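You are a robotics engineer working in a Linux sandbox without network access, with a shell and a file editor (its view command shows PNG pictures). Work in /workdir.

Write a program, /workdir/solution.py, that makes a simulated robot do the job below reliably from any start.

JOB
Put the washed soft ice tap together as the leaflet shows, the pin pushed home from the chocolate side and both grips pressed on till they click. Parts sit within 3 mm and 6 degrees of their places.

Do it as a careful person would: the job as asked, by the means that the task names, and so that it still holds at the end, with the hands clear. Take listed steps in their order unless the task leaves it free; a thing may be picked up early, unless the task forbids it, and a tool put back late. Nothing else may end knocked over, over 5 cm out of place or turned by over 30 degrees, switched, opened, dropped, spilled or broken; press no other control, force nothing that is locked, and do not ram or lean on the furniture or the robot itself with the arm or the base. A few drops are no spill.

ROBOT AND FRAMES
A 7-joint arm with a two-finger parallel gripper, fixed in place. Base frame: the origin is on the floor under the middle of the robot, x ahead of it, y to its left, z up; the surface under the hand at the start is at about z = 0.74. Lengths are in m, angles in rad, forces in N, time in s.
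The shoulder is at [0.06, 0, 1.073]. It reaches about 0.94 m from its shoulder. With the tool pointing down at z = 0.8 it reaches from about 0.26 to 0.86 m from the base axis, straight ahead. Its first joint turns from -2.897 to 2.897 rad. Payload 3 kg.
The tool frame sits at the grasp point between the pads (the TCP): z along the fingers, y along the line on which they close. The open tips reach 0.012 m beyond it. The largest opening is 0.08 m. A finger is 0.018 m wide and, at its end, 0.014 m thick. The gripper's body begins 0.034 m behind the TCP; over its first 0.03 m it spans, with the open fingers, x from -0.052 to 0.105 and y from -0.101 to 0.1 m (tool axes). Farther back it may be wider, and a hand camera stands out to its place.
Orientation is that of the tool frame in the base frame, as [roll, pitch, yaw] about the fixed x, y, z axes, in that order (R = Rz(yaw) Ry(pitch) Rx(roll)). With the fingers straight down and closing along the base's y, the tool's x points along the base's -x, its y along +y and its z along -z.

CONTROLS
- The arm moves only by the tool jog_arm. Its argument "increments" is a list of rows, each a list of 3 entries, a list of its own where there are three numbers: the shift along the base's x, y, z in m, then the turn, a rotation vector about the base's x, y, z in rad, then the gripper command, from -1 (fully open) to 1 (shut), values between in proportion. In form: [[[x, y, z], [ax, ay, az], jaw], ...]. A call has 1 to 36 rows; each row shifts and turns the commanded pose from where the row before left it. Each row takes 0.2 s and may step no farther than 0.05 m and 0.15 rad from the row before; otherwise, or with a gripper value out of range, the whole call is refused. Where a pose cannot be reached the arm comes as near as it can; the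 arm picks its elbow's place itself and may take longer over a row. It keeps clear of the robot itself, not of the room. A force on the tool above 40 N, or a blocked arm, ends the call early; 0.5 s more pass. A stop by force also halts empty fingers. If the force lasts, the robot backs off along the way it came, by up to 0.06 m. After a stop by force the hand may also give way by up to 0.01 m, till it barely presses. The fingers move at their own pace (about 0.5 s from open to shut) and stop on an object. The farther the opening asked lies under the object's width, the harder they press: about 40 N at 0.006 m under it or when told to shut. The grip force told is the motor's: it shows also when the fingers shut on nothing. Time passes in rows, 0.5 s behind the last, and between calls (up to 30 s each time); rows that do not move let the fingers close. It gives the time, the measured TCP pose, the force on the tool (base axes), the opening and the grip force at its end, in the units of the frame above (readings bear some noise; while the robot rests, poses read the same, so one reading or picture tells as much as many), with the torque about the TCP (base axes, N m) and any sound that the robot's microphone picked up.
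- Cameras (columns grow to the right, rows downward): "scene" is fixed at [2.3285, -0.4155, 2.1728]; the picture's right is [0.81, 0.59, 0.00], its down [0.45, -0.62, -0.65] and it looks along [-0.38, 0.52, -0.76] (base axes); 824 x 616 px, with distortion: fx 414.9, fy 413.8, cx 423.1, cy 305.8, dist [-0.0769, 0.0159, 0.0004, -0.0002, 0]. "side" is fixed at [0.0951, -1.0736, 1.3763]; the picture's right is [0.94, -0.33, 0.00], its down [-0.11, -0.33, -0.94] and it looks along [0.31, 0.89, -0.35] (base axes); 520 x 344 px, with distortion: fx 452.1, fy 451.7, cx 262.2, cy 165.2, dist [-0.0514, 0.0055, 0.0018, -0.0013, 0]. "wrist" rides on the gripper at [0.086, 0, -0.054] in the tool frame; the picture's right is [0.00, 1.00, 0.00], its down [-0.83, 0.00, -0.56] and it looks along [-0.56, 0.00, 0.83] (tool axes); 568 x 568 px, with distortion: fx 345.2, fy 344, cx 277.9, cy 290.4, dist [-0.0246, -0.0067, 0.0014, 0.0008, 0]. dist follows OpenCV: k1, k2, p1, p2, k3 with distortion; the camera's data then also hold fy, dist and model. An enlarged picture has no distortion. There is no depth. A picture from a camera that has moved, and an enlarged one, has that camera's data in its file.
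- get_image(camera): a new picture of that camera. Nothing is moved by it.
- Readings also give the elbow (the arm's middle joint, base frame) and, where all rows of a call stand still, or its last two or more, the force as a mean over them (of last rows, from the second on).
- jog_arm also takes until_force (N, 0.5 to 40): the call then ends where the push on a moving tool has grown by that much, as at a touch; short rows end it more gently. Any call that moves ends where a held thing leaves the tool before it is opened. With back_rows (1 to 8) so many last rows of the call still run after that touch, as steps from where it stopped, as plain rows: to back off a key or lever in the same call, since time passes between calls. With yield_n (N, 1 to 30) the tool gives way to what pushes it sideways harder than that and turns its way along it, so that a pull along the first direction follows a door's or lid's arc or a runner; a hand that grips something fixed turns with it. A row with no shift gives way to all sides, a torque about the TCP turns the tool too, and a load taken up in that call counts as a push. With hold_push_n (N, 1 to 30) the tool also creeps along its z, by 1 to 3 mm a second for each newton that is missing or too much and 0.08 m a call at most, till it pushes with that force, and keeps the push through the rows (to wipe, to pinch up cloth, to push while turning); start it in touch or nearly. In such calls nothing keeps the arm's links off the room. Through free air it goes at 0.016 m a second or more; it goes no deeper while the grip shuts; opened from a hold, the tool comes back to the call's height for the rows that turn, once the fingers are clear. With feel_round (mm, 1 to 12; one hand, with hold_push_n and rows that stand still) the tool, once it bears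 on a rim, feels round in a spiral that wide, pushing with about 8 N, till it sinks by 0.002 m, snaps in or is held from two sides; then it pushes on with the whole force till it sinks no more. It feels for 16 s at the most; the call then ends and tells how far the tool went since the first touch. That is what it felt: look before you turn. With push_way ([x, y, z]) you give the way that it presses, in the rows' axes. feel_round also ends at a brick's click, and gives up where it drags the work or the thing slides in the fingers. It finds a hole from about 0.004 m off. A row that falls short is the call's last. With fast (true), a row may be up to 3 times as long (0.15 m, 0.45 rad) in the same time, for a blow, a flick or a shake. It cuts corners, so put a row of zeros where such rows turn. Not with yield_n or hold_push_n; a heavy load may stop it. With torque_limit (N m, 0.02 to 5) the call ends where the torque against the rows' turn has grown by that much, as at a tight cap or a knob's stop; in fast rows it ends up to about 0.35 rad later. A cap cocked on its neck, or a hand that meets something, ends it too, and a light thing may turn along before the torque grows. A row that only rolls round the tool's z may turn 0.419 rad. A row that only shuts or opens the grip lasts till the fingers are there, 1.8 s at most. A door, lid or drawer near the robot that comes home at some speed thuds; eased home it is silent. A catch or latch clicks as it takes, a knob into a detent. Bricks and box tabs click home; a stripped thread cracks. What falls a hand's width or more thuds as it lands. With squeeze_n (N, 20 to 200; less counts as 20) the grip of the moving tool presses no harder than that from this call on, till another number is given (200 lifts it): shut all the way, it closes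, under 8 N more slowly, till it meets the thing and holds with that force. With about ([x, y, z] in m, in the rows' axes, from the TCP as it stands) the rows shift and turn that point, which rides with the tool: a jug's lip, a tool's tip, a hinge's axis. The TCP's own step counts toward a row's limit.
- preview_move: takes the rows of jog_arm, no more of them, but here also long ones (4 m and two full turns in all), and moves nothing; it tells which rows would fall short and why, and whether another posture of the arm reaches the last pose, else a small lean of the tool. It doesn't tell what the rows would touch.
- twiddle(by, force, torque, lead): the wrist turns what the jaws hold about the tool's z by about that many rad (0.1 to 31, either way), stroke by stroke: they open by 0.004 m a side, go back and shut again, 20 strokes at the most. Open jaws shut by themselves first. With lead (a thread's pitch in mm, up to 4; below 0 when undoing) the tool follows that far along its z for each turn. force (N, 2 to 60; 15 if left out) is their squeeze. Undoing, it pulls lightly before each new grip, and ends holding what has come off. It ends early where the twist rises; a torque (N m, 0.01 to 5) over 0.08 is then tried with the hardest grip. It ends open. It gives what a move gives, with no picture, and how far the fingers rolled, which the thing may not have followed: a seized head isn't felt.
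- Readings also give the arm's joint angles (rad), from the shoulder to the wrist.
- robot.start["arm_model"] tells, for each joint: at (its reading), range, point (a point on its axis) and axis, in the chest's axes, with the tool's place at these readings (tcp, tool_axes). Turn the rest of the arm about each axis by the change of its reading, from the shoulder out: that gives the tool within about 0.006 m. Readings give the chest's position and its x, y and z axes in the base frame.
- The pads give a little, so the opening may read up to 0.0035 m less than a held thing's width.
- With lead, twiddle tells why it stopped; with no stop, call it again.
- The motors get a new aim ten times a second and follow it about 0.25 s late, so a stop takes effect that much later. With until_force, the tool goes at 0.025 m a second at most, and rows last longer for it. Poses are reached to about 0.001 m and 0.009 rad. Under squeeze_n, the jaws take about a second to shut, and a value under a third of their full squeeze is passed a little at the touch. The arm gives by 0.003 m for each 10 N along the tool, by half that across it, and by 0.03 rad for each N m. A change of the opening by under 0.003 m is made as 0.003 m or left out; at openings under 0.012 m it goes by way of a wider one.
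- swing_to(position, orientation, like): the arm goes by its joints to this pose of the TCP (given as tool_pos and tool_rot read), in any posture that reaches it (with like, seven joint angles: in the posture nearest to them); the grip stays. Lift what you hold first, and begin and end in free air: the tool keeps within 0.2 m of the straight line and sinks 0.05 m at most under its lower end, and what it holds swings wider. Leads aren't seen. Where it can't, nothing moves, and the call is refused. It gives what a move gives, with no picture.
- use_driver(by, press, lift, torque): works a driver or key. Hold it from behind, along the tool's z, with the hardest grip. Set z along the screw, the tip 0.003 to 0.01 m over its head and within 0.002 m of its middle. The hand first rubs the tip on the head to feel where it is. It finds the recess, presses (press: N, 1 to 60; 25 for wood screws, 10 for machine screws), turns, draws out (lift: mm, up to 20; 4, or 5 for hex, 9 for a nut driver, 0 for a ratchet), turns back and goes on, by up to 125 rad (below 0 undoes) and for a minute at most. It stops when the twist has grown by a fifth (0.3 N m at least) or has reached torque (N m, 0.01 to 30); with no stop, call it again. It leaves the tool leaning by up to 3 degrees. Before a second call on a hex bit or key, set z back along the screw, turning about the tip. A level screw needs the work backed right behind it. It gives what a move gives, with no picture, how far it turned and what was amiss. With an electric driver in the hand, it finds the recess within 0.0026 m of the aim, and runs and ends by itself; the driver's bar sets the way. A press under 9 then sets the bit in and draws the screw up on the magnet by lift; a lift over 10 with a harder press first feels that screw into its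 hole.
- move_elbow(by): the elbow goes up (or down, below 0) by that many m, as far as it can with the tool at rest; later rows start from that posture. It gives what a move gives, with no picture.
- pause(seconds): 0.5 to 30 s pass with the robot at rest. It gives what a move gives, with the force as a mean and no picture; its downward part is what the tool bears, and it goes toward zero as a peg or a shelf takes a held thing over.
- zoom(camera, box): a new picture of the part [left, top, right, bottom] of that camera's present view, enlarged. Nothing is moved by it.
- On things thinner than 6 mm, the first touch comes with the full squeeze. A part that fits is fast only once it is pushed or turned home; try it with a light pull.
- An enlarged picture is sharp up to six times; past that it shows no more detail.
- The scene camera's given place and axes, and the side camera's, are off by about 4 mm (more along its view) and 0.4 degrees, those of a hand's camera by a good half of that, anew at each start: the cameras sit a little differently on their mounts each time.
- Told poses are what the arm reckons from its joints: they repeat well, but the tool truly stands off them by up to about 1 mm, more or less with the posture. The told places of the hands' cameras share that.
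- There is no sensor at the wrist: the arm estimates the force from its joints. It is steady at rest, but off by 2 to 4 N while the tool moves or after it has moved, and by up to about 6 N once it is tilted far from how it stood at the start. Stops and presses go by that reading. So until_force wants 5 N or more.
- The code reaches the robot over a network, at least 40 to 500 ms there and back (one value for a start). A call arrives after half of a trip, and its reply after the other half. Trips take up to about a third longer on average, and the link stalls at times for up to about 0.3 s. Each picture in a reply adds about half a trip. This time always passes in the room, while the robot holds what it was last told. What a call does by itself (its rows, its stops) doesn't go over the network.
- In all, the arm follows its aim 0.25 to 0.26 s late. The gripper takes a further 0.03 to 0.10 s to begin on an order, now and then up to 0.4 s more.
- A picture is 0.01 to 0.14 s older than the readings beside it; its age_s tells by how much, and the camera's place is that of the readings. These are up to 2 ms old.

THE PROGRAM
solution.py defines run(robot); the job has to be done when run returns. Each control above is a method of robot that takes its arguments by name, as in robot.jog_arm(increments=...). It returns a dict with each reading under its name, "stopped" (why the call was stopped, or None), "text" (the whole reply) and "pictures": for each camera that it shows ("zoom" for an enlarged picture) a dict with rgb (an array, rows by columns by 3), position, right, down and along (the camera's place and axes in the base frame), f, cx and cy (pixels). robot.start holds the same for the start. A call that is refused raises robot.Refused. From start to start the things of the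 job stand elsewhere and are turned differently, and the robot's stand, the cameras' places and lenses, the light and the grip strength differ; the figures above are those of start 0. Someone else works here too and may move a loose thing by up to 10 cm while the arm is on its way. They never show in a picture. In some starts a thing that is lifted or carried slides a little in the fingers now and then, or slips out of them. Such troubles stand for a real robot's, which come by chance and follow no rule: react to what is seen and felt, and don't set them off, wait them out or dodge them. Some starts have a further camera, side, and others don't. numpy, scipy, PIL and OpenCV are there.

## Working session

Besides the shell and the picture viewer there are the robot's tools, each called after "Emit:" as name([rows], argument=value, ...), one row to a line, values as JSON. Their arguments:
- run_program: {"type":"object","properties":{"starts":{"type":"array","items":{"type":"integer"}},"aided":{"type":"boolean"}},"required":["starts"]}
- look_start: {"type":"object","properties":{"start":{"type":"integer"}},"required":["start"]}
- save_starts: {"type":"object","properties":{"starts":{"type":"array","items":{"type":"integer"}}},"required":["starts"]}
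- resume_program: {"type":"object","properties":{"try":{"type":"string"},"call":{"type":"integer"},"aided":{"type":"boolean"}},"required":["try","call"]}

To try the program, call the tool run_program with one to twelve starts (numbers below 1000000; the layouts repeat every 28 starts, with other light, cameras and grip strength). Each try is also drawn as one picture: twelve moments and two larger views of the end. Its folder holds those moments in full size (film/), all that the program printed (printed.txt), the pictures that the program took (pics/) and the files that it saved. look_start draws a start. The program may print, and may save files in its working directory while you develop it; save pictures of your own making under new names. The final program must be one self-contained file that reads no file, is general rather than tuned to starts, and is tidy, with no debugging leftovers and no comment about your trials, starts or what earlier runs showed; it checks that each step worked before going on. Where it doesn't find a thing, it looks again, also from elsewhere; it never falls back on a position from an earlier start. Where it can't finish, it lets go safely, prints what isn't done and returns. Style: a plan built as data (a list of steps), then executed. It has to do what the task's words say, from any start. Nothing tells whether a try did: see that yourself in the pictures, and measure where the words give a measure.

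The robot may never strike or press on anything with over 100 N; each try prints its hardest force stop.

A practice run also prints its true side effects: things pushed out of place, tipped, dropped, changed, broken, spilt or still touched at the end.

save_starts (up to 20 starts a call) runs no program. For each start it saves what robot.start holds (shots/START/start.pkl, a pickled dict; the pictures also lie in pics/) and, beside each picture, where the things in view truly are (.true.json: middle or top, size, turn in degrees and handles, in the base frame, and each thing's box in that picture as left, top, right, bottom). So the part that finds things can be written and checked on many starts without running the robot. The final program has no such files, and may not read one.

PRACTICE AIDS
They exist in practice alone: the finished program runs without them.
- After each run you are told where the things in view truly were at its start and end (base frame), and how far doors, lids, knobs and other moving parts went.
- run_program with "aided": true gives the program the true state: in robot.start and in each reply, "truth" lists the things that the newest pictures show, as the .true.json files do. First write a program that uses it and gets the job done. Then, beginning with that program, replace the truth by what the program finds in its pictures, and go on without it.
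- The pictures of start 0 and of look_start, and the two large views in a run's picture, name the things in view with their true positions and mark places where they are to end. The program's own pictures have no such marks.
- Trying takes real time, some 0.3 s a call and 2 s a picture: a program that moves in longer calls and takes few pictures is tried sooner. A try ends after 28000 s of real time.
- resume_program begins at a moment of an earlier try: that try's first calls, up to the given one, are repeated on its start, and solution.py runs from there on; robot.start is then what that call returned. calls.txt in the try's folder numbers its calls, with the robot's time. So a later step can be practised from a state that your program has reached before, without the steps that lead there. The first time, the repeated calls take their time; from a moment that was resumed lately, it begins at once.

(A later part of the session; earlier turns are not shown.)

```bash
cd /workdir; cat src/e_arm.py src/f_room.py src/g_scene.py
```

```text
# ---------------------------------------------------------------- the robot's controls

WIDEST = 80 * MM


class Trouble(Exception):
    """Something didn't go as planned; the step may be tried again."""


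class Arm:
    """The arm, the jaws and the hand's camera, worked by poses."""

    def __init__(self, robot):
        self.robot, self.kinematics = robot, Kinematics(robot.start)
        self.read(robot.start)
        self.aim, self.asked = self.tool, self.width
        self.lens = View(robot.start["pictures"]["wrist"])
        self.pairs, self.heard = [], set()
        self.match_camera(self.lens.told)

    def read(self, reading):
        self.reading = reading
        self.tool = pose(Rotation.from_euler("xyz", reading["tool_rot"]).as_matrix(), reading["tool_pos"])

    def match_camera(self, told):
        """From all pictures so far: the camera's mount on the tool, and the standing bias of its told pose."""
        self.pairs.append((self.tool, told))
        first = inverse(self.pairs[0][0]) @ self.pairs[0][1]
        rows = [np.hstack([tool[:3, :3], np.eye(3)]) for tool, _ in self.pairs] + [0.25 * np.eye(6)[3:]]
        misfits = [difference(camera, tool @ first).reshape(2, 3).T for tool, camera in self.pairs] + [np.zeros((3, 2))]
        solution = np.linalg.lstsq(np.vstack(rows), np.vstack(misfits), rcond=None)[0]
        self.mount, self.bias = nudge(first, solution[:3].T.ravel()), solution[3:].T.ravel()
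        self.tool = nudge(told, -self.bias) @ inverse(self.mount)

    @property
    def joints(self):
        return np.array(self.reading["joint angles"])

    @property
    def width(self):
        return self.reading["grip_width"]

    @property
    def force(self):
        return np.array(self.reading["force"])

    def rows(self, steps, **options):
        """Send steps to the arm, which takes them to a tenth of a millimetre; their sum is kept."""
        jaw = float(np.clip(1 - 2 * self.asked / WIDEST, -1, 1))
        steps = np.diff(np.cumsum(steps, 0).round(4), axis=0, prepend=0).round(4)
        increments = [[step[:3].tolist(), step[3:].tolist(), jaw] for step in steps]
        self.read(self.robot.jog_arm(increments=increments, **options))
        self.heard.add(self.reading.get("heard"))

    def jaws(self, opening):
        self.asked = min(opening, WIDEST)
        self.rows(np.zeros((1, 6)))

    def jog(self, target, pace=12 * MM, **options):
        """Go straight to the target at so many m a row; tell whether nothing stopped the move."""
        whole = difference(target, self.aim)
        count = int(max(np.linalg.norm(whole[:3]) / pace, np.linalg.norm(whole[3:]) / 0.1) + 0.999)
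        for done in range(0, count, 36):
            self.rows([whole / count] * min(count - done, 36), **options)
            if self.reading["stopped"]:
                self.settle(whole)
                return False
        self.aim = target
        return True

    def settle(self, step):
        """Take over the commanded pose that a stop has left."""
        if "row's line" in self.reading["stopped"]:
            share = (self.tool[:3, 3] - self.aim[:3, 3]) @ step[:3] / max(step[:3] @ step[:3], 1e-12)
            self.aim = nudge(self.aim, share * step)
        else:
            self.aim = self.tool

    def swing(self, target, joints):
        """Go to a pose by the joints; where the arm finds no way of its own, lead it along that path by rows."""
        orientation = Rotation.from_matrix(target[:3, :3]).as_euler("xyz")
        try:
            self.read(self.robot.swing_to(position=target[:3, 3].tolist(), orientation=orientation.tolist(),
                                          like=joints.tolist()))
        except self.robot.Refused:
            count = min(int(np.abs(joints - self.joints).sum() / 0.08) + 2, 36 * 3)
            tools = [self.aim, *self.kinematics.forward(np.linspace(self.joints, joints, count)[1:-1])[0], target]
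            steps = [difference(after, before) for before, after in zip(tools, tools[1:])]
            for done in range(0, len(steps), 36):
                self.rows(steps[done:done + 36])
                if self.reading["stopped"]:
                    break
        self.aim = self.tool if self.reading["stopped"] else target
        if self.reading["stopped"]:
            raise Trouble(f"a move was stopped: {self.reading['stopped']}")

    def picture(self, around=None):
        """The hand camera's picture; if points are given, enlarged to a square that holds them."""
        if around is None:
            picture = self.robot.get_image(camera="wrist")["pictures"]["wrist"]
        else:
            self.lens.pose = self.tool @ self.mount
            pixels, size = self.lens.project(around), self.lens.size.min()
            side = int(np.clip(np.ptp(pixels, axis=0).max(), size / 6, size))
            corner = ((pixels.min(0) + pixels.max(0) - side) / 2).clip(0, self.lens.size - side).astype(int)
            box = [*corner.tolist(), *(corner + side).tolist()]
            picture = self.robot.zoom(camera="wrist", box=box)["pictures"]["zoom"]
        self.match_camera(frame(picture["along"], picture["down"], picture["position"]))
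        return picture


# ---------------------------------------------------------------- keeping clear of things

FINGER = [Solid(piece, PLAIN) for piece in finger_pieces(1, 0)]
PALM = [Solid(piece, PLAIN) for piece in (
    [(x * half, y * 102, z) for z, half in ((-34, 19), (-60, 25), (-100, 33)) for x in (-1, 1) for y in (-1, 1)],
    box((-53, 0), (-17, 17), (-80, -44)),
    box((0, 111), (-17, 17), (-110, -45)),
    lathe([(55, -100), (90, -125), (90, -175)], 10))]
SIGHT = 40 * MM


def hand_corners(opening):
    finger = np.vstack([solid.corners for solid in FINGER]) + Y * opening / 2
    return np.vstack([finger, finger * (1, -1, 1), *(solid.corners for solid in PALM)])


def hand_distance(points, opening, fingers=True):
    """How near the nearest of these points, given in the tool's frame, comes to the hand."""
    if not len(points):
        return SIGHT
    folded = np.column_stack([points[:, 0], np.abs(points[:, 1]) - opening / 2, points[:, 2]])
    return min([solid.distance(points).min() for solid in PALM]
               + [solid.distance(folded).min() for solid in FINGER if fingers])


def in_box(columns, corners, border):
    """Which points, given as columns, lie in the box round the corners or so near to it."""
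    return np.all((columns > corners.min(0)[:, None] - border) & (columns < corners.max(0)[:, None] + border), 0)


class Obstacles:
    """The table and some things on it, for telling how far the robot would keep from them, up to SIGHT."""

    def __init__(self, table, things):
        self.table, self.things = table, list(things)
        self.cloud = np.vstack([np.zeros((1, 3)), *(apply(at, shape.cloud) for shape, at in self.things)])
        self.tree = cKDTree(self.cloud)

    def point_gaps(self, points):
        gaps = np.minimum(points[:, 2] - self.table, SIGHT)
        for shape, at in self.things:
            local = at[:3, :3].T @ (points - at[:3, 3]).T
            near = in_box(local, shape.corners, SIGHT) & (gaps > 0)
            if near.any():
                gaps[near] = np.minimum(gaps[near], shape.distance(local[:, near].T))
        return gaps

    def hand_gaps(self, tools, opening, load=None):
        """For each tool pose the gap round the hand and round its load, a cloud in the tool's frame."""
        corners = hand_corners(opening)
        points = apply_each(tools, corners if load is None else np.vstack([corners, load]))
        gaps = self.point_gaps(points.reshape(-1, 3)).reshape(len(tools), -1).min(1)
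        cloud = self.cloud.T[:, in_box(self.cloud.T, points.reshape(-1, 3), SIGHT)]
        for k in np.flatnonzero(gaps > 0):
            local = tools[k, :3, :3].T @ (cloud - tools[k, :3, 3:])
            gaps[k] = min(gaps[k], hand_distance(local[:, in_box(local, corners, SIGHT / 2)].T, opening))
        return gaps

    def link_gaps(self, points, axes):
        """For each posture, given by its joints' places and axes, the gap round the forearm and the wrist."""
        elbow, wrist, flange, side = points[:, 3], points[:, 5], points[:, 6], 70 * MM * axes[:, 5]
        over_flange = flange + axes[:, 6] * np.sum((wrist - flange) * axes[:, 6], 1, keepdims=True)
        balls = np.stack([elbow, (2 * elbow + wrist) / 3, (elbow + 2 * wrist) / 3 + side, wrist + side, wrist,
                          over_flange, flange], 1)
        gaps = np.minimum(self.tree.query(balls, distance_upper_bound=0.15)[0], balls[..., 2] - self.table)
        return np.minimum((gaps - np.array([100, 95, 72, 70, 70, 78, 80]) * MM).min(1), SIGHT)


def find_route(kinematics, obstacles, joints, goal, goal_joints, opening, load=None):
    """Poses and postures to swing through, clear of everything and no higher than need be, or None."""
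    def gaps(postures):
        tools, points, axes = kinematics.forward(postures)
        return tools, np.minimum(obstacles.hand_gaps(tools, opening, load), obstacles.link_gaps(points, axes))

    def passable(first, last):
        count = int(np.abs(last - first) @ (0.8, 0.8, 0.6, 0.6, 0.3, 0.35, 0.15) / (12 * MM)) + 3
        share = np.linspace(0, 1, count)
        tools, room = gaps(first + share[:, None] * (last - first))
        places = tools[:, :3, 3]
        travelled = np.linalg.norm(np.diff(apply_each(tools, hand_corners(opening)), axis=0), axis=2).max(1)
        travelled = np.r_[0, np.cumsum(travelled)]
        needed = np.minimum(0.7 * room[0] + 0.07 * travelled, 0.7 * room[-1] + 0.07 * (travelled[-1] - travelled)) - MM
        stray = np.linalg.norm(places - places[0] - share[:, None] * (places[-1] - places[0]), axis=1).max()
        sag = min(places[0, 2], places[-1, 2]) - places[:, 2].min()
        return np.all(room >= np.minimum(needed, 18 * MM)) and stray < 0.15 and sag < 0.035

    def raised(tool, posture):
        inward = unit((kinematics.shoulder - tool[:3, 3]) * (1, 1, 0))
        return [(shift(up * Z + back * inward) @ tool, posture)
                for up, back in ((0.04, 0), (0.09, 0), (0.08, 0.06), (0.16, 0.04), (0.16, 0.16), (0.26, 0.2))]

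    start = kinematics.forward(joints)[0][0]
    if passable(joints, goal_joints):
        return [(goal, goal_joints)]
    stops = raised(start, joints) + raised(goal, goal_joints)
    for share, up, reach in itertools.product((0.5, 0.25, 0.75), (0.25, 0.38), (0.45,)):
        posture = joints + share * (goal_joints - joints)
        tool = kinematics.forward(posture)[0][0]
        place = kinematics.shoulder * (1, 1, 0) + reach * heading(posture[0]) + (obstacles.table + up) * Z
        stops.append((pose(tool[:3, :3], place), posture))
    postures, reached = kinematics.solve(*zip(*stops), settle=0.3)
    usable = reached & (kinematics.margin(postures) > 0.05) & (gaps(postures)[1] > 10 * MM)
    nodes = [(start, joints), *((stop[0], posture) for stop, posture, ok in zip(stops, postures, usable) if ok),
             (goal, goal_joints)]
    queue, visited = [(0.0, [0])], set()
    while queue:
        queue.sort()
        cost, path = queue.pop(0)
        here = path[-1]
        if here in visited or (here and not passable(nodes[path[-2]][1], nodes[here][1])):
            continue
        if here == len(nodes) - 1:
            return [nodes[k] for k in path[1:]]
        visited.add(here)
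        queue += [(cost + 0.05 + np.linalg.norm(node[0][:3, 3] - nodes[here][0][:3, 3]), [*path, k])
                  for k, node in enumerate(nodes) if k not in visited]
    return None


# ---------------------------------------------------------------- what stands where


def placed(things):
    return [(thing.kind.shape, thing.at) for thing in things]


def find_standing(views, kind, level, known):
    """The pose of a big thing that stands on the table, and how well its edges agree."""
    shape, maps = kind.shape, [evidence(view, known) for view in views]
    places = [place for view, colours in zip(views, maps)
              for place, area, _ in blobs(view, colours[kind.colour], level + shape.middle[2] / 2, 12 * MM)[:3]
              if area > 0.12 * shape.mean_outline and np.linalg.norm(place[:2]) < 1.15]
    steps = 0.35 * shape.radius * np.array([-1, 0, 1])
    seeds = [shift((place[0] + x, place[1] + y, level)) @ spin(Z, yaw)
             for place, x, y, yaw in itertools.product(places, steps, steps, range(0, 360, 20))]
    if kind is LEAFLET:
        seeds = [seed for seed in seeds if angle(seed[:3, 1], seed[:3, 3] * (1, 1, 0)) < 1.0]
    if not seeds:
        return None, 0.0
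    poses, scores = colour_search(views, maps, shape, seeds, 4)
    poses = poses[scores > max(0.6 * scores[0], 0.08)]
    if kind.colour == BLUE and len(poses):
        poses = np.array([at @ spin(Z, yaw) for at in poses for yaw in range(0, 360, 90)])
        poses = poses[distinct(shape, poses, -np.arange(len(poses), dtype=float), 8)]
    return best_fit(views, shape, poses, (12, 9, 6, 4, 2.5), ON_THE_TABLE, blockers=known)


@dataclass(eq=False)
class Hold:
    """A part between the fingers: its pose in the tool's frame, the opening that it gave, and whether it sits true."""
    kind: Kind
    at: np.ndarray
    width: float
    sure: bool


class Scene:
    """What is known of the things on the table, and the moves that go by it."""

    def __init__(self, arm):
        self.arm, self.kinematics = arm, arm.kinematics
        self.things, self.seated, self.overview, self.free_places = [], {}, [], []
        self.table, self.correction = 0.74, np.eye(4)
        self.held, self.wary = None, True
        pixels = np.mgrid[0:arm.lens.size[0]:4, 0:arm.lens.size[1]:4].reshape(2, -1).T
        under = np.linalg.norm((arm.lens.on_level(pixels, self.table) - arm.tool[:3, 3])[:, :2], axis=1) < 0.13
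        self.tint = [np.median(hue[pixels[under, 1], pixels[under, 0]]) for hue in arm.lens.hues[:2]]

    def the(self, kind):
        return next((thing for thing in self.things if thing.kind is kind), None)

    def others(self, *things):
        return placed(thing for thing in self.things if thing not in things)

    def loose(self, kind):
        return [thing for thing in self.things if thing.kind is kind and thing not in self.seated.values()]

    def missing(self):
        kinds = list(PARTS)
        for thing in [*self.things, self.held]:
            if thing and thing.kind in kinds:
                kinds.remove(thing.kind)
        return kinds

    def note(self, kind, at):
        """Note where a big thing stands; what is seated in the block goes with it."""
        thing = self.the(kind)
        if thing is None:
            self.things.append(Thing(kind, at))
            return
        if kind is BLOCK:
            for part in self.seated.values():
                part.at = at @ inverse(thing.at) @ part.at
        thing.at = at

    def forget(self, thing):
        self.things.remove(thing)
        self.seated = {step: part for step, part in self.seated.items() if part is not thing}

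    def obstacles(self, *but):
        """While a part's place is in doubt, the whole table counts as high as the tallest part."""
        return Obstacles(self.table + (0.08 if self.wary else 0), self.others(*but))

    @property
    def load(self):
        return None if self.held is None else apply(self.held.at, self.held.kind.shape.cloud[::6])

    def route(self, goal, joints):
        return find_route(self.kinematics, self.obstacles(), self.arm.joints, goal, joints, self.arm.width, self.load)

    def follow(self, route):
        for tool, posture in route:
            self.arm.swing(tool, posture)

    def travel(self, goal, joints):
        """Swing to a pose on a route that is clear of everything known."""
        route = self.route(goal, joints)
        if route is None:
            raise Trouble("no clear way for the arm")
        self.follow(route)

    def view(self, middle=None, radius=0.0, of_load=False):
        """A picture from where the hand is, enlarged round a place if one is given."""
        rim = None if middle is None else middle + radius * np.vstack([np.eye(3), -np.eye(3)]) @ self.camera[:3, :3].T
        view = View(self.arm.picture(rim), self.tint)
        self.align([view])
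        view.blockers = [(fingers_shape(round(self.arm.width, 3)), self.arm.tool)]
        if self.held and not of_load:
            view.blockers.append((self.held.kind.shape, self.arm.tool @ self.held.at))
        return view

    def align(self, views):
        """Give the views the camera's true pose, as well as it is known."""
        for view in views:
            view.pose = nudge(view.told, -self.arm.bias) @ self.correction

    @property
    def camera(self):
        return self.arm.tool @ self.arm.mount

    def aimed_at(self, target, distance, bearing, tilt):
        """The tool pose whose camera looks at the target along this bearing, so far off the vertical."""
        along = heading(bearing) * np.sin(tilt) - Z * np.cos(tilt)
        down = heading(bearing) * np.cos(tilt) + Z * np.sin(tilt)
        return frame(along, down, target - distance * along) @ inverse(self.arm.mount)

    def look(self, target, radius, distance, earlier=(), along=None, subject=()):
        """Take a picture of a place from a free line of sight that differs from earlier ones, or lies along a way."""
        choices = list(itertools.product((1, 1.3), np.radians(np.arange(0, 360, 22.5)), np.radians((15, 30, 42, 54))))
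        tools = np.array([self.aimed_at(target, far * distance, bearing, tilt) for far, bearing, tilt in choices])
        eyes = (tools @ self.arm.mount)[:, :3, 3]
        postures, margins = self.kinematics.postures(tools)
        merits = 2 * np.minimum(margins, 0.3) - 0.12 * np.abs(postures - self.arm.joints).sum(1)
        merits -= [2 * (far - 1) + abs(tilt - 0.6) for far, _, tilt in choices]
        if earlier:
            merits += 3 * np.min([np.minimum(angle(eyes - target, view.eye - target), 1.0) for view in earlier], 0)
        if along is not None:
            merits -= 3 * angle(target - eyes, along)
        obstacles, others = self.obstacles(), self.others(*subject)
        usable = (margins > 0.08) & (tools[:, 2, 3] > self.table + 0.08)
        usable &= obstacles.hand_gaps(tools, self.arm.width, self.load) > 20 * MM
        usable &= obstacles.link_gaps(*self.kinematics.forward(postures)[1:]) > 15 * MM
        probes = target + 0.3 * radius * np.vstack([X, -X, Y, -Y, Z / 2, 0 * Z])
        for k in np.flatnonzero(usable):
            merits[k] -= sum(4 * shape.hides(at, eyes[k], probes).mean() for shape, at in others
                             if np.linalg.norm(at[:3, 3] - target) < shape.radius + distance)
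        for k in sorted(np.flatnonzero(usable), key=lambda k: -merits[k])[:3]:
            with suppress(Trouble):
                self.travel(tools[k], postures[k])
                return self.view(target, radius)
        raise Trouble("no place to look from")

    def look_over(self, bearing):
        """A picture of the whole table at this bearing, from high up."""
        for reach, tilt in ((0.65, 17), (0.6, 20), (0.55, 25)):
            target = self.kinematics.shoulder * (1, 1, 0) + reach * heading(bearing) + self.table * Z
            tool = self.aimed_at(target, 0.48, bearing, np.radians(tilt))
            postures, margins = self.kinematics.postures([tool])
            if margins[0] > 0.05:
                with suppress(Trouble):
                    self.travel(tool, postures[0])
                    self.overview.append(self.view())
                    return

    def bearing(self, place):
        way = np.asarray(place) - self.kinematics.shoulder
        return np.arctan2(way[..., 1], way[..., 0])

    def first_bearing(self):
        """Where the blue boards show in the first pictures; failing that, where the hand is."""
        places = []
        for picture in self.arm.robot.start["pictures"].values():
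            view = View(picture)
            places += [place for place, area, _ in blobs(view, view.colours[BLUE] - 0.5, self.table, 20 * MM)
                       if 0.004 < area < 0.04 and 0.4 < np.linalg.norm(place[:2]) < 0.95]
        bearings = self.bearing(places or [self.arm.tool[:3, 3]])
        return (bearings.min() + bearings.max()) / 2

    def find_fixture(self, *kinds):
        """Place, by the overview, that one of these big things whose edges agree best."""
        known = placed(thing for thing in self.things if thing.kind in FIXTURES and thing.kind not in kinds)
        found = [(*find_standing(self.overview, kind, self.table, known), kind) for kind in kinds]
        at, quality, kind = max(found, key=lambda result: result[1])
        if quality > 0.2:
            self.things = [thing for thing in self.things if thing.kind is kind or thing.kind not in kinds]
            self.note(kind, at)
        return kind

    def find_fixtures(self, block=True):
        self.find_fixture(LEAFLET)
        if block:
            self.find_fixture(BLOCK)
            self.find_fixture(LEAFLET)
        self.find_fixture(VALVE_BOARD if self.find_fixture(LEVER_BOARD, VALVE_BOARD) is LEVER_BOARD else LEVER_BOARD)

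    def survey(self):
        """Look the table over till the block is found, and then to both sides of it."""
        first = self.bearing(self.the(BLOCK).middle) if self.the(BLOCK) else self.first_bearing()
        self.overview, self.wary = [], True
        if not self.held:
            self.arm.jaws(14 * MM)
        for offset in (0, 0.45, -0.45, 0.9, -0.9, 1.35, -1.35):
            self.look_over(first + offset)
            self.find_fixtures()
            if self.the(BLOCK):
                break
        else:
            raise Trouble("the tap block is nowhere to be seen")
        middle = self.bearing(self.the(BLOCK).middle)
        for bearing in middle + np.array([0, 0.42, -0.42]):
            if np.abs(self.bearing([view.eye for view in self.overview]) - bearing).min() > 0.2:
                self.look_over(bearing)
        self.find_fixtures()

    def measure_block(self):
        """Look at the block from all round, which also shows how the camera truly sits on the hand."""
        block, views = self.the(BLOCK), []
        for _ in range(5):
            views.append(self.look(apply(block.at, (0, 0, 0.085)), 0.085, 0.24, views, subject=[block]))
            views[-1].blockers += placed(self.seated.values())
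        self.correction = np.eye(4)
        self.align(views)
        result = calibrate(views, BLOCK.shape, block.at)
        if result is None:
            raise Trouble("the tap block doesn't look as it should")
        self.note(BLOCK, result[0])
        self.correction = result[1]
        self.table = block.at[2, 3]
        self.align(self.overview)
        self.find_fixtures(block=False)

    def check_block(self, view):
        """Correct the block's pose by a picture, if that shows enough of it."""
        block = self.the(BLOCK)
        points = BLOCK.shape.lines(block.at, view.eye, [*view.blockers, *self.others(block)])[0]
        if np.sum(view.contains(view.project(points), 10)) < 100:
            return
        at, quality = best_fit([view], BLOCK.shape, [block.at], (4, 3, 2, 1.2, 0.7, 0.4),
                               spring((2, 2, 0.4), (0.1, 0.1, 1)), blockers=self.others(block))
        if quality < 0.5:
            raise Trouble("the tap block is no longer where it was")
        self.note(BLOCK, at)

    def examine(self, kind, place):
        """Look at a place from two sides; note and return the part if it is there."""
        views, place = [], np.r_[place[:2], self.table + 0.03]
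        known = placed(thing for thing in self.things if thing.kind.colour != BLUE)
        for reach, needed in ((22 * MM, 0.45), (22 * MM, 0.58)):
            views.append(self.look(place, kind.shape.radius + 0.03, 0.22, views))
            at, quality = recognise(views, kind, place, reach, self.table, known)
            if quality < needed:
                return None
        part = Thing(lever_flavour(views, at) if kind in LEVERS else kind, at)
        if part.kind not in self.missing() or self.taken(part.middle):
            return None
        self.things.append(part)
        return part

    def taken(self, place):
        """Whether a part that is already known lies at this place."""
        return any(thing.kind in PARTS and np.linalg.norm(thing.middle - place) < 14 * MM for thing in self.things)

    def look_about(self, turn):
        """A new overview from nearer by: pictures of the table all round the block."""
        middle, self.overview = self.the(BLOCK).at[:3, 3], []
        for bearing in self.bearing(middle) + turn + np.radians([0, 60, 120, 180, 240, 300]):
            with suppress(Trouble):
                self.overview.append(self.look(middle + 0.22 * heading(bearing), 0.4, 0.38))

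    def find_parts(self):
        """Search for all the parts whose places are not known."""
        places = grid(self.the(BLOCK).at[:3, 3], 0.55, 4 * MM)
        reach = np.linalg.norm((places - self.kinematics.shoulder)[:, :2], axis=1)
        places = places[(reach > 0.25) & (reach < 0.97)]
        for attempt in range(3):
            if not self.missing():
                break
            if attempt:
                self.look_about(0.5 * attempt)
            known = placed(thing for thing in self.things if thing.kind.colour != BLUE)
            for _, kind, place in suggestions(self.overview, self.missing(), places, known):
                if kind in self.missing() and not self.taken(place):
                    with suppress(Trouble):
                        self.examine(kind, place)
        self.wary = False

    def take_stock(self):
        """Find out where everything is."""
        self.survey()
        self.measure_block()
        self.free_places = self.find_free_places()
        self.find_parts()

    def find_free_places(self):
        """Places near the robot, each with the share of bare table that the overview shows round it."""
        places = []
        for reach, offset in itertools.product((0.41, 0.45, 0.49), np.linspace(-0.8, 0.8, 11)):
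            place = self.kinematics.shoulder * (1, 1, 0) + reach * heading(self.bearing(self.the(BLOCK).middle) + offset)
            patch, shares = grid(place + self.table * Z, 0.07, 0.01), [0]
            for view in self.overview:
                pixels = view.project(patch)
                shares.append(np.mean(sample(view.colours[WOOD], pixels[None])[0] * view.contains(pixels)))
            places.append((place + self.table * Z, max(shares) - 0.3 * abs(offset) - abs(reach - 0.47)))
        return places

    def free_place(self, *but):
        """The best place to set a part down."""
        tree = self.obstacles(*but).tree
        return max(self.free_places, key=lambda row: row[1] + 10 * min(tree.query(row[0])[0], 0.14))[0]
```

```bash
cd /workdir; cat src/h_grasp.py src/i_plan.py; cat tail_spy.py tail_dev.py; cat dev.py; cat ed.py
```

```text
# ---------------------------------------------------------------- choosing grasps

TIP = 11.5 * MM
SEEN_AHEAD = 80 * MM  # the hand's camera sees no farther along the tool's x
STANDOFF, RETREAT, LIFT = 65 * MM, 45 * MM, 45 * MM
SPINS = np.array([spin(Z, degrees) for degrees in range(0, 360, 10)])


@dataclass(frozen=True, eq=False)
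class Grasp:
    """The tool's pose in a part's frame, the part's width there, and the price of this hold."""
    tool: np.ndarray
    width: float
    cost: float


@dataclass(frozen=True, eq=False)
class Reach:
    """A pose for the tool, the free pose from which it gets there, the posture in that one, and their price.

    Where the jaws come askew, they turn the part as they shut.
    """
    tool: np.ndarray
    entry: np.ndarray
    joints: np.ndarray
    opening: float
    cost: float
    askew: bool = False


LEVER_HOLDS = (((0, 0, 48), Z, (X, -X), 14, 4, 0), ((0, 0, 36), Z, (X, -X), 14, 4, 0.4),
               ((0, 0, 0), Z, (X, -X), 18, 4, 0.8), ((0, 0, 47), Z, (Y, -Y), 12, 5, 0.3),
               ((0, 0, 27), Z, (Y, -Y), 12, 5, 0.6), ((0, 25, -5.4), Y, (Z, -Z), 10.8, 5, 0.8))
HOLDS = {  # place, the part's length there, lines for the jaws, width, half the height of a flat face (mm), price
    VALVE: [((0, 0, height), Z, (Y,), 24, 0, cost) for height, cost in ((72.5, 0), (36, 0.5), (14, 0.8))],
    VANILLA: LEVER_HOLDS,
    CHOCOLATE: LEVER_HOLDS,
    PIN: [((0, 0, height), Z, (Y,), width, 0, cost)
          for height, width, cost in ((-12, 18, 0), (-16, 18, 0.3), (18, 6, 0.8), (38, 6, 0.8), (58, 6, 1))],
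    GRIP: [((0, 0, 17), Z, (Y,), 24.5, 0, 0), ((0, 0, 12), Z, (Y,), 24.5, 0, 0.3), ((0, 0, 13.8), X, (Z, -Z), 27.6, 3, 1)]}
LUG_WIDTH = 22 * MM
LUG_HOLDS = np.array([shift(np.array([0, PIVOT_Y, PIVOT_Z]) * MM) @ spin(X, roll) @ frame(-Z, line, (0, 0, 0))
                      @ spin(Y, pitch) @ shift((bite * MM - TIP) * Z) for roll, line, pitch, bite in
                      itertools.product(range(-20, 21, 5), (Y, -Y), range(-30, 31, 10), (3, 5, 7))])


def backed(tools, distance):
    return tools @ shift(-distance * Z)


@lru_cache(maxsize=None)
def grasps(kind):
    """All ways to hold a part, best first: pitched about the line of the jaws, with the tips more or less past its axis."""
    found = []
    for place, length, lines, width, flat, cost in HOLDS[kind]:
        for line, pitch, bite in itertools.product(lines, range(0, 360, 15), (9.5, 7, 4.5, 2, -0.5)):
            tool = frame(length, line, np.array(place) * MM) @ spin(Y, pitch) @ shift((bite * MM - TIP) * Z)
            shallow = max(9.5 - bite - flat - 3 * abs(np.sin(np.radians(2 * pitch))), 0)
            cloud = apply(inverse(tool), kind.shape.cloud)
            if shallow < 8 and hand_distance(cloud, width * MM) > -0.7 * MM and hand_distance(cloud, 0, False) > 4 * MM:
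                unseen = cloud[:, 0].max() > SEEN_AHEAD
                found.append(Grasp(tool, width * MM, cost + 0.03 * shallow ** 2 + 0.03 * (9.5 - bite) + 2.5 * unseen))
    return sorted(found, key=lambda grasp: grasp.cost)


def spun(kind, at):
    """The poses in which a part looks the same."""
    return at @ SPINS if kind.turned else at[None]


def lean_cost(tools):
    """The price of leaning the tool; it may not point upward."""
    lean = np.arccos(np.clip(-tools[..., 2, 2], -1, 1))
    return np.where(lean < 1.6, 0.4 * lean ** 2 + 0.2 * lean ** 4, np.inf)


def best_reach(kinematics, obstacles, stages, limit=np.inf, prices=0.0):
    """The cheapest of some straight runs of the tool that is clear and within reach, or None.

    Each stage gives the jaws' opening, one pose of each run and a load: first where it works, then where it begins.
    """
    tools = np.stack([poses for _, poses, _ in stages])
    costs, room = lean_cost(tools[0]) + prices, np.full(tools.shape[1], SIGHT)
    alive = np.flatnonzero((costs < limit) & np.all([kinematics.within_reach(poses) for poses in tools], 0))
    for (opening, _, load), poses in zip(stages, tools):
        if len(alive):
            room[alive] = np.minimum(room[alive], obstacles.hand_gaps(poses[alive], opening, load))
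            alive = alive[(room[alive] > 1.2 * MM) & (costs[alive] + room_cost(room[alive]) < limit)]
    if not len(alive):
        return None
    costs = costs[alive] + room_cost(room[alive])
    working, margins = kinematics.postures(tools[0, alive])
    alive, costs, working = alive[margins > 0.08], costs[margins > 0.08], working[margins > 0.08]
    if not len(alive):
        return None
    joints, reached = kinematics.solve(tools[:, alive].reshape(-1, 4, 4), np.tile(working, (len(tools), 1)), rounds=12)
    usable = reached & (obstacles.link_gaps(*kinematics.forward(joints)[1:]) > 0)
    margins = np.where(usable, kinematics.margin(joints), -1).reshape(len(tools), -1).min(0)
    costs = np.where(margins > 0.08, costs + 12 * np.maximum(0.4 - margins, 0) ** 2 + working[:, 2] ** 4, np.inf)
    k = costs.argmin()
    if costs[k] >= limit:
        return None
    return Reach(tools[0, alive[k]], tools[1, alive[k]], joints[len(alive) + k], stages[0][0], costs[k])


def room_cost(room):
    return 0.02 * np.maximum(7 - room / MM, 0) ** 2


def reach_to_take(kinematics, obstacles, thing, grasp, limit, end=None, skew=0):
    """Grasp a part and lift it; or bring it straight to the given end and draw the opened hand back."""
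    tools = spun(thing.kind, thing.at) @ grasp.tool
    cloud, span = apply(inverse(grasp.tool), thing.kind.shape.cloud[::4]), grasp.width
    if skew:
        tools = np.array([nudge(tool, np.r_[0, 0, 0, side * np.radians(skew) * Z]) for tool in tools
                          for side in (1, -1) if tool[2, 2] < -0.6]).reshape(-1, 4, 4)
        span = span / np.cos(np.radians(skew)) + 18 * MM * np.tan(np.radians(skew))
    for slack, price in ((8 * MM, 0), (4 * MM, 0.5)):
        opening = span + 2 * slack
        if skew:
            points = apply(thing.at, thing.kind.shape.cloud[::2])
            prices = [0 if hand_distance(apply(inverse(tool), points), opening) > MM else np.inf for tool in tools]
        stages = [(opening, tools, None), (opening, backed(tools, STANDOFF), None),
                  (opening, backed(tools, STANDOFF / 3), None), (grasp.width, tools, None)]
        if end is None:
            stages += [(grasp.width, shift(share * LIFT * Z) @ tools, cloud) for share in (0.6, 1)]
        else:
            ends = spun(thing.kind, end) @ grasp.tool
            stages += [(grasp.width, ends, None), (opening, ends, None), (opening, backed(ends, RETREAT), None)]
        reach = len(tools) and best_reach(kinematics, obstacles, stages, limit - price, np.array(prices) if skew else 0)
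        if reach:
            return replace(reach, cost=reach.cost + price, askew=skew > 0)
    return None


def reach_to_put(kinematics, obstacles, ends, run, grasp, limit):
    """Bring a held part by this straight run to one of the poses, and draw the opened hand back."""
    tools, opening = ends @ grasp.tool, grasp.width + 8 * MM
    stages = [(opening, tools, None), *((grasp.width, shift(-share * run) @ tools, None) for share in (1, 0.6, 0.3)),
              (opening, backed(tools, RETREAT / 2), None), (opening, backed(tools, RETREAT), None)]
    return best_reach(kinematics, obstacles, stages, limit)


def plan_move(kinematics, obstacles, thing, holds, ends, run, limit=np.inf, skew=0):
    """The cheapest grasp with which a part can be taken and brought to one of the poses, with both reaches; or None."""
    starts, best = spun(thing.kind, thing.at), None
    bounds = [(lean_cost(starts @ grasp.tool).min(), lean_cost(ends @ grasp.tool).min()) for grasp in holds]
    for grasp, (taking, putting) in sorted(zip(holds, bounds), key=lambda pair: pair[0].cost + sum(pair[1])):
        if grasp.cost + taking + putting >= limit - 0.2:
            break
        take = reach_to_take(kinematics, obstacles, thing, grasp, limit - grasp.cost - putting, skew=skew)
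        put = take and reach_to_put(kinematics, obstacles, ends, run, grasp, limit - grasp.cost - take.cost)
        if put:
            best, limit = (grasp, take, put), grasp.cost + take.cost + put.cost
    return best


# ---------------------------------------------------------------- the plan


@dataclass(frozen=True, eq=False)
class Nearing:
    """The block is drawn toward the robot by this distance and turned by up to this angle, if the work needs it."""
    words: str
    distance: float
    degrees: float


@dataclass(frozen=True, eq=False)
class Step:
    """A part and its seat, in the block's frame.

    The part comes along the way from so far off (lead), and meets the seat at depth from home. It is pushed with
    force at most, up to over past home; where it catches, it is tried so far aside (play). It may be let go of on the
    way, where it stands short of home by a rest.
    """
    words: str
    kind: Kind
    home: np.ndarray
    way: np.ndarray
    lead: float
    depth: float
    force: float
    over: float
    play: float
    rests: tuple = (0.0,)
    clearance: float = 0.0
    clicks: bool = False


def valve_step(words, side):
    return Step(words, VALVE, shift(np.array([side * BORE_X, BORE_Y, BORE_FLOOR]) * MM), -Z,
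                lead=80 * MM, depth=50 * MM, force=10, over=3 * MM, play=1.5 * MM)


def lever_step(words, kind, side):
    return Step(words, kind, shift(np.array([side * BORE_X, PIVOT_Y, PIVOT_Z]) * MM), Y,
                lead=68 * MM, depth=54 * MM, force=8, over=0.3 * MM, play=0.9 * MM, clearance=1.5 * MM)


def pin_step(words):
    return Step(words, PIN, frame(-X, Z, np.array([BLOCK_HALF, PIVOT_Y, PIVOT_Z]) * MM), -X,
                lead=122 * MM, depth=109 * MM, force=8, over=3 * MM, play=2 * MM,
                rests=(0.0, 30 * MM, 55 * MM, 75 * MM))


def grip_step(words, side):
    return Step(words, GRIP, shift(np.array([side * BORE_X, PIVOT_Y, PIVOT_Z + STEM_TOP - 0.7]) * MM), -Z,
                lead=35 * MM, depth=10 * MM, force=32, over=9 * MM, play=1.5 * MM, clicks=True)


FITTINGS = [
    valve_step("drop a valve into the vanilla bore", -1),
    valve_step("drop a valve into the chocolate bore", 1),
    lever_step("slide the vanilla lever onto its valve", VANILLA, -1),
    lever_step("slide the chocolate lever onto its valve", CHOCOLATE, 1),
    pin_step("push the pin home from the chocolate side"),
    grip_step("press a grip onto the vanilla lever", -1),
    grip_step("press a grip onto the chocolate lever", 1),
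]
LAST_LOOK = [step for step in FITTINGS[:-1] if step.kind in (PIN, GRIP)]
PLAN = [Nearing("bring the block within reach", 40 * MM, 22), *FITTINGS, *LAST_LOOK]

import pickle, time, builtins
np.set_printoptions(precision=2, suppress=True, linewidth=200)
LOG = open('log.txt', 'w')
def log(*a): builtins.print(*a, file=LOG, flush=True)
class Spy:
    def __init__(s, robot):
        s.r, s.start, s.Refused, s.truth, s.n = robot, robot.start, robot.Refused, [], 0
        s.note(robot.start)
    def note(s, o):
        for t in o.get('truth') or []:
            s.truth = [u for u in s.truth if not (u['name'] == t['name'] and np.linalg.norm(np.subtract(u['centre'], t['centre'])) < 0.004)] + [t]
    def __getattr__(s, name):
        def call(**k):
            try: o = getattr(s.r, name)(**k)
            except s.Refused as e:
                log('   REFUSED', name, e); raise
            s.note(o); s.n += 1; s.last = o
            if 'tool_pos' in o and name not in ('zoom', 'get_image'):
                extra = {a: b for a, b in k.items() if a not in ('increments', 'position', 'orientation', 'like')}
                log(f"   {s.n} {o['time_s']:.0f}s {name[:5]} {len(k.get('increments', []))} {extra or ''} p{np.array(o['tool_pos']) * 1000} F{np.array(o['force']).round(1)} w{o['grip_width'] * 1000:.1f} g{o['grasp_force']:.0f}", o['stopped'] or '', {a: b for a, b in o.items() if a not in s.start and a not in ('truth','mean force') and 'joints allow' not in a} or '')
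            return o
        return call
KINDS={'draw valve':VALVE,'vanilla lever':VANILLA,'chocolate lever':CHOCOLATE,'pivot pin':PIN,'lever grip':GRIP}

import sys, traceback
def _wrap_fit():
    g = globals(); bf = best_fit
    def spy_fit(views, shape, starts, *a, **k):
        at, q = bf(views, shape, starts, *a, **k)
        who = sys._getframe(1).f_code.co_name
        if who not in ('calibrate', 'find_standing') and at is not None:
            d = difference(at @ shift(shape.middle), starts[0] @ shift(shape.middle))
            mid = apply(at, shape.middle)
            T = [t for t in ROBOT.last.get('truth') or [] if (KINDS.get(t['name']) or BLOCK).shape is shape and (t['name'] in KINDS or 'block' in t['name'])]
            tr = min([(np.array(t['centre']) - mid) * 1000 for t in T], key=np.linalg.norm, default='')
            log(f'  fit {who} q{q:.2f} at{(mid*1000).round(1)} tilt{np.degrees(angle(at[:3,2],Z)):.0f} d{(d[:3]*1000).round(1)}{np.degrees(d[3:]).round(1)}', tr if isinstance(tr, str) else f'true{tr.round(1)}')
        return at, q
    g['best_fit'] = spy_fit
_wrap_fit()
def _trace(cls, *names):
    for name in names:
        def wrap(f, name=name):
            def g(self, *a, **k):
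                t0 = time.process_time()
                d = []
                for x in a:
                    if isinstance(x, Step): d.append(x.words)
                    elif isinstance(x, Kind): d.append(x.name)
                    elif isinstance(x, Grasp): d.append(f'grasp z{x.tool[:3,2].round(2)} p{(x.tool[:3,3]*1000).round()} c{x.cost:.1f}')
                    elif isinstance(x, Reach): d.append(f'reach z{x.tool[:3,2].round(2)} c{x.cost:.1f} o{x.opening*1000:.0f}')
                    elif isinstance(x, float): d.append(round(x, 3))
                    elif isinstance(x, np.ndarray) and x.size == 3: d.append((x*1000).round())
                name in ('miss', 'awkwardness') or log(f'{name.upper()}', *d, f'cpu{t0:.0f}')
                try: r = f(self, *a, **k)
                except Trouble as e:
                    log(f'TROUBLE in {name}: {e}'); raise
                if isinstance(r, (bool, float, np.bool_, np.ndarray)): log(f'  {name} ->', np.round(r * 1000, 1) if name in ('miss', 'press') else r)
                return r
            return g
        setattr(cls, name, wrap(getattr(cls, name)))
_trace(Fitter, 'draw_near', 'awkwardness', 'miss', 'pick', 'grasp', 'put', 'set_down', 'insert', 'press', 'is_home', 'push', 'recover')
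_trace(Scene, 'survey', 'measure_block', 'examine', 'look_about', 'find_parts')
_run = run
def run(robot):
    global ROBOT
    ROBOT = Spy(robot); t0 = time.time()
    try: _run(ROBOT)
    except Exception:
        log(traceback.format_exc()); raise
    finally: print(f'calls {ROBOT.n} cpu {time.process_time():.0f} real {time.time()-t0:.0f}')
import glob,json,pickle,time,sys,os
for _f in sorted(glob.glob('/workdir/src/[a-y]_*.py')): exec(compile(open(_f).read(),_f,'exec'))
from mont import mont
np.set_printoptions(precision=2,suppress=True,linewidth=200)
def loadpic(f):
    d=json.load(open(f[:-4]+'.json')); d['rgb']=cv2.imread(f)[:,:,::-1].copy(); return d
def overlay(view,things,scale=1,flip=True,col=(0,255,0)):
    im=cv2.resize(view.rgb[:,:,::-1],None,fx=scale,fy=scale,interpolation=cv2.INTER_CUBIC).copy()
    for shape,at in things:
        p,w,o,c=shape.lines(at,view.eye,view.blockers)
        for u in (view.project(p)+0.5)*scale-0.5:
            if abs(u).max()<5000: cv2.circle(im,(int(round(u[0]*16)),int(round(u[1]*16))),14,col,-1,cv2.LINE_AA,4)
    return im[::-1,::-1].copy() if flip else im
def tpose(c,yaw,mid): return shift(c)@spin(Z,yaw)@shift(-np.array(mid))

PAL=np.array([(255,255,255),(150,150,150),(0,230,255),(20,70,150),(255,0,255),(0,0,255),(200,100,0),(60,110,60),(0,0,0),(0,0,0)],np.uint8)
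def classim(v,flip=True):
    c=v.colours.copy(); c[STEEL]*=0.8; c[RED]*=1.1; c[PLAIN]=0.5; c[PAPER]=0; im=PAL[c.argmax(0)]
    return im[::-1,::-1].copy() if flip else im
def M(o): return pose(Rotation.from_euler('xyz',o['tool_rot']).as_matrix(),o['tool_pos'])
def truths(s):
    out=[]
    for k in (s%28,s%28+28):
        for f in glob.glob(f'/workdir/shots/{k}/pics/*.true.json'):
            for t in json.load(open(f))['things']:
                if not any(u['name']==t['name'] and np.linalg.norm(np.subtract(u['centre'],t['centre']))<0.004 for u in out): out.append(t)
    return out
def dataset(s):
    d=sorted(glob.glob(f'/workdir/runs/*_start{s}/data.pkl'))[-1]; D=pickle.load(open(d,'rb')); d=os.path.dirname(d)
    for e,f in zip(D['log'],sorted(glob.glob(f"{d}/pics/*.png"))[-len(D['log']):]):
        v=View(loadpic(f),D['tint']); v.pose=v.told@D['corr']; v.blockers=[(fingers_shape(round(e['width'],3)),e['tool'])]; v.tool=e['tool']; e['view']=v
    K={k.name:k for k in FIXTURES}; D['things']=[Thing(K[n],at) for n,at in D['things']]
    D['over']=[e['view'] for e in D['log'] if e['tag']=='over']; D['block']=[e['view'] for e in D['log'] if e['tag']=='block']
    P=[e for e in D['log'] if isinstance(e['tag'],dict)]
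    D['parts']=[(P[k]['tag'],[P[k]['view'],P[k+1]['view']]) for k in range(0,len(P),2)]
    return D
KINDS={'draw valve':VALVE,'vanilla lever':VANILLA,'chocolate lever':CHOCOLATE,'pivot pin':PIN,'lever grip':GRIP}
class Mock:
    class Refused(Exception): pass
    def __init__(s,n):
        s.start=pickle.load(open(f'/workdir/shots/{n}/start.pkl','rb')); s.o=dict(s.start); s.K=Kinematics(s.start); s.log=[]
    def put(s,T,q):
        s.o=dict(s.o,tool_pos=T[:3,3].tolist(),tool_rot=Rotation.from_matrix(T[:3,:3]).as_euler('xyz').tolist(),stopped=None); s.o['joint angles']=list(q); return s.o
    def swing_to(s,position,orientation,like):
        s.log.append('swing'); return s.put(pose(Rotation.from_euler('xyz',orientation).as_matrix(),position),like)
def sub(p,*pairs):
    p='/workdir/src/'+p; s=open(p).read()
    for a,b in pairs:
        assert s.count(a)==1,(p,a,s.count(a)); s=s.replace(a,b)
    open(p,'w').write(s)
def between(p,a,b,new):
    p='/workdir/src/'+p; s=open(p).read(); assert s.count(a)==1,(a,s.count(a)); i=s.index(a); j=s.index(b,i) if b else len(s)
    open(p,'w').write(s[:i]+new+s[j:])
```

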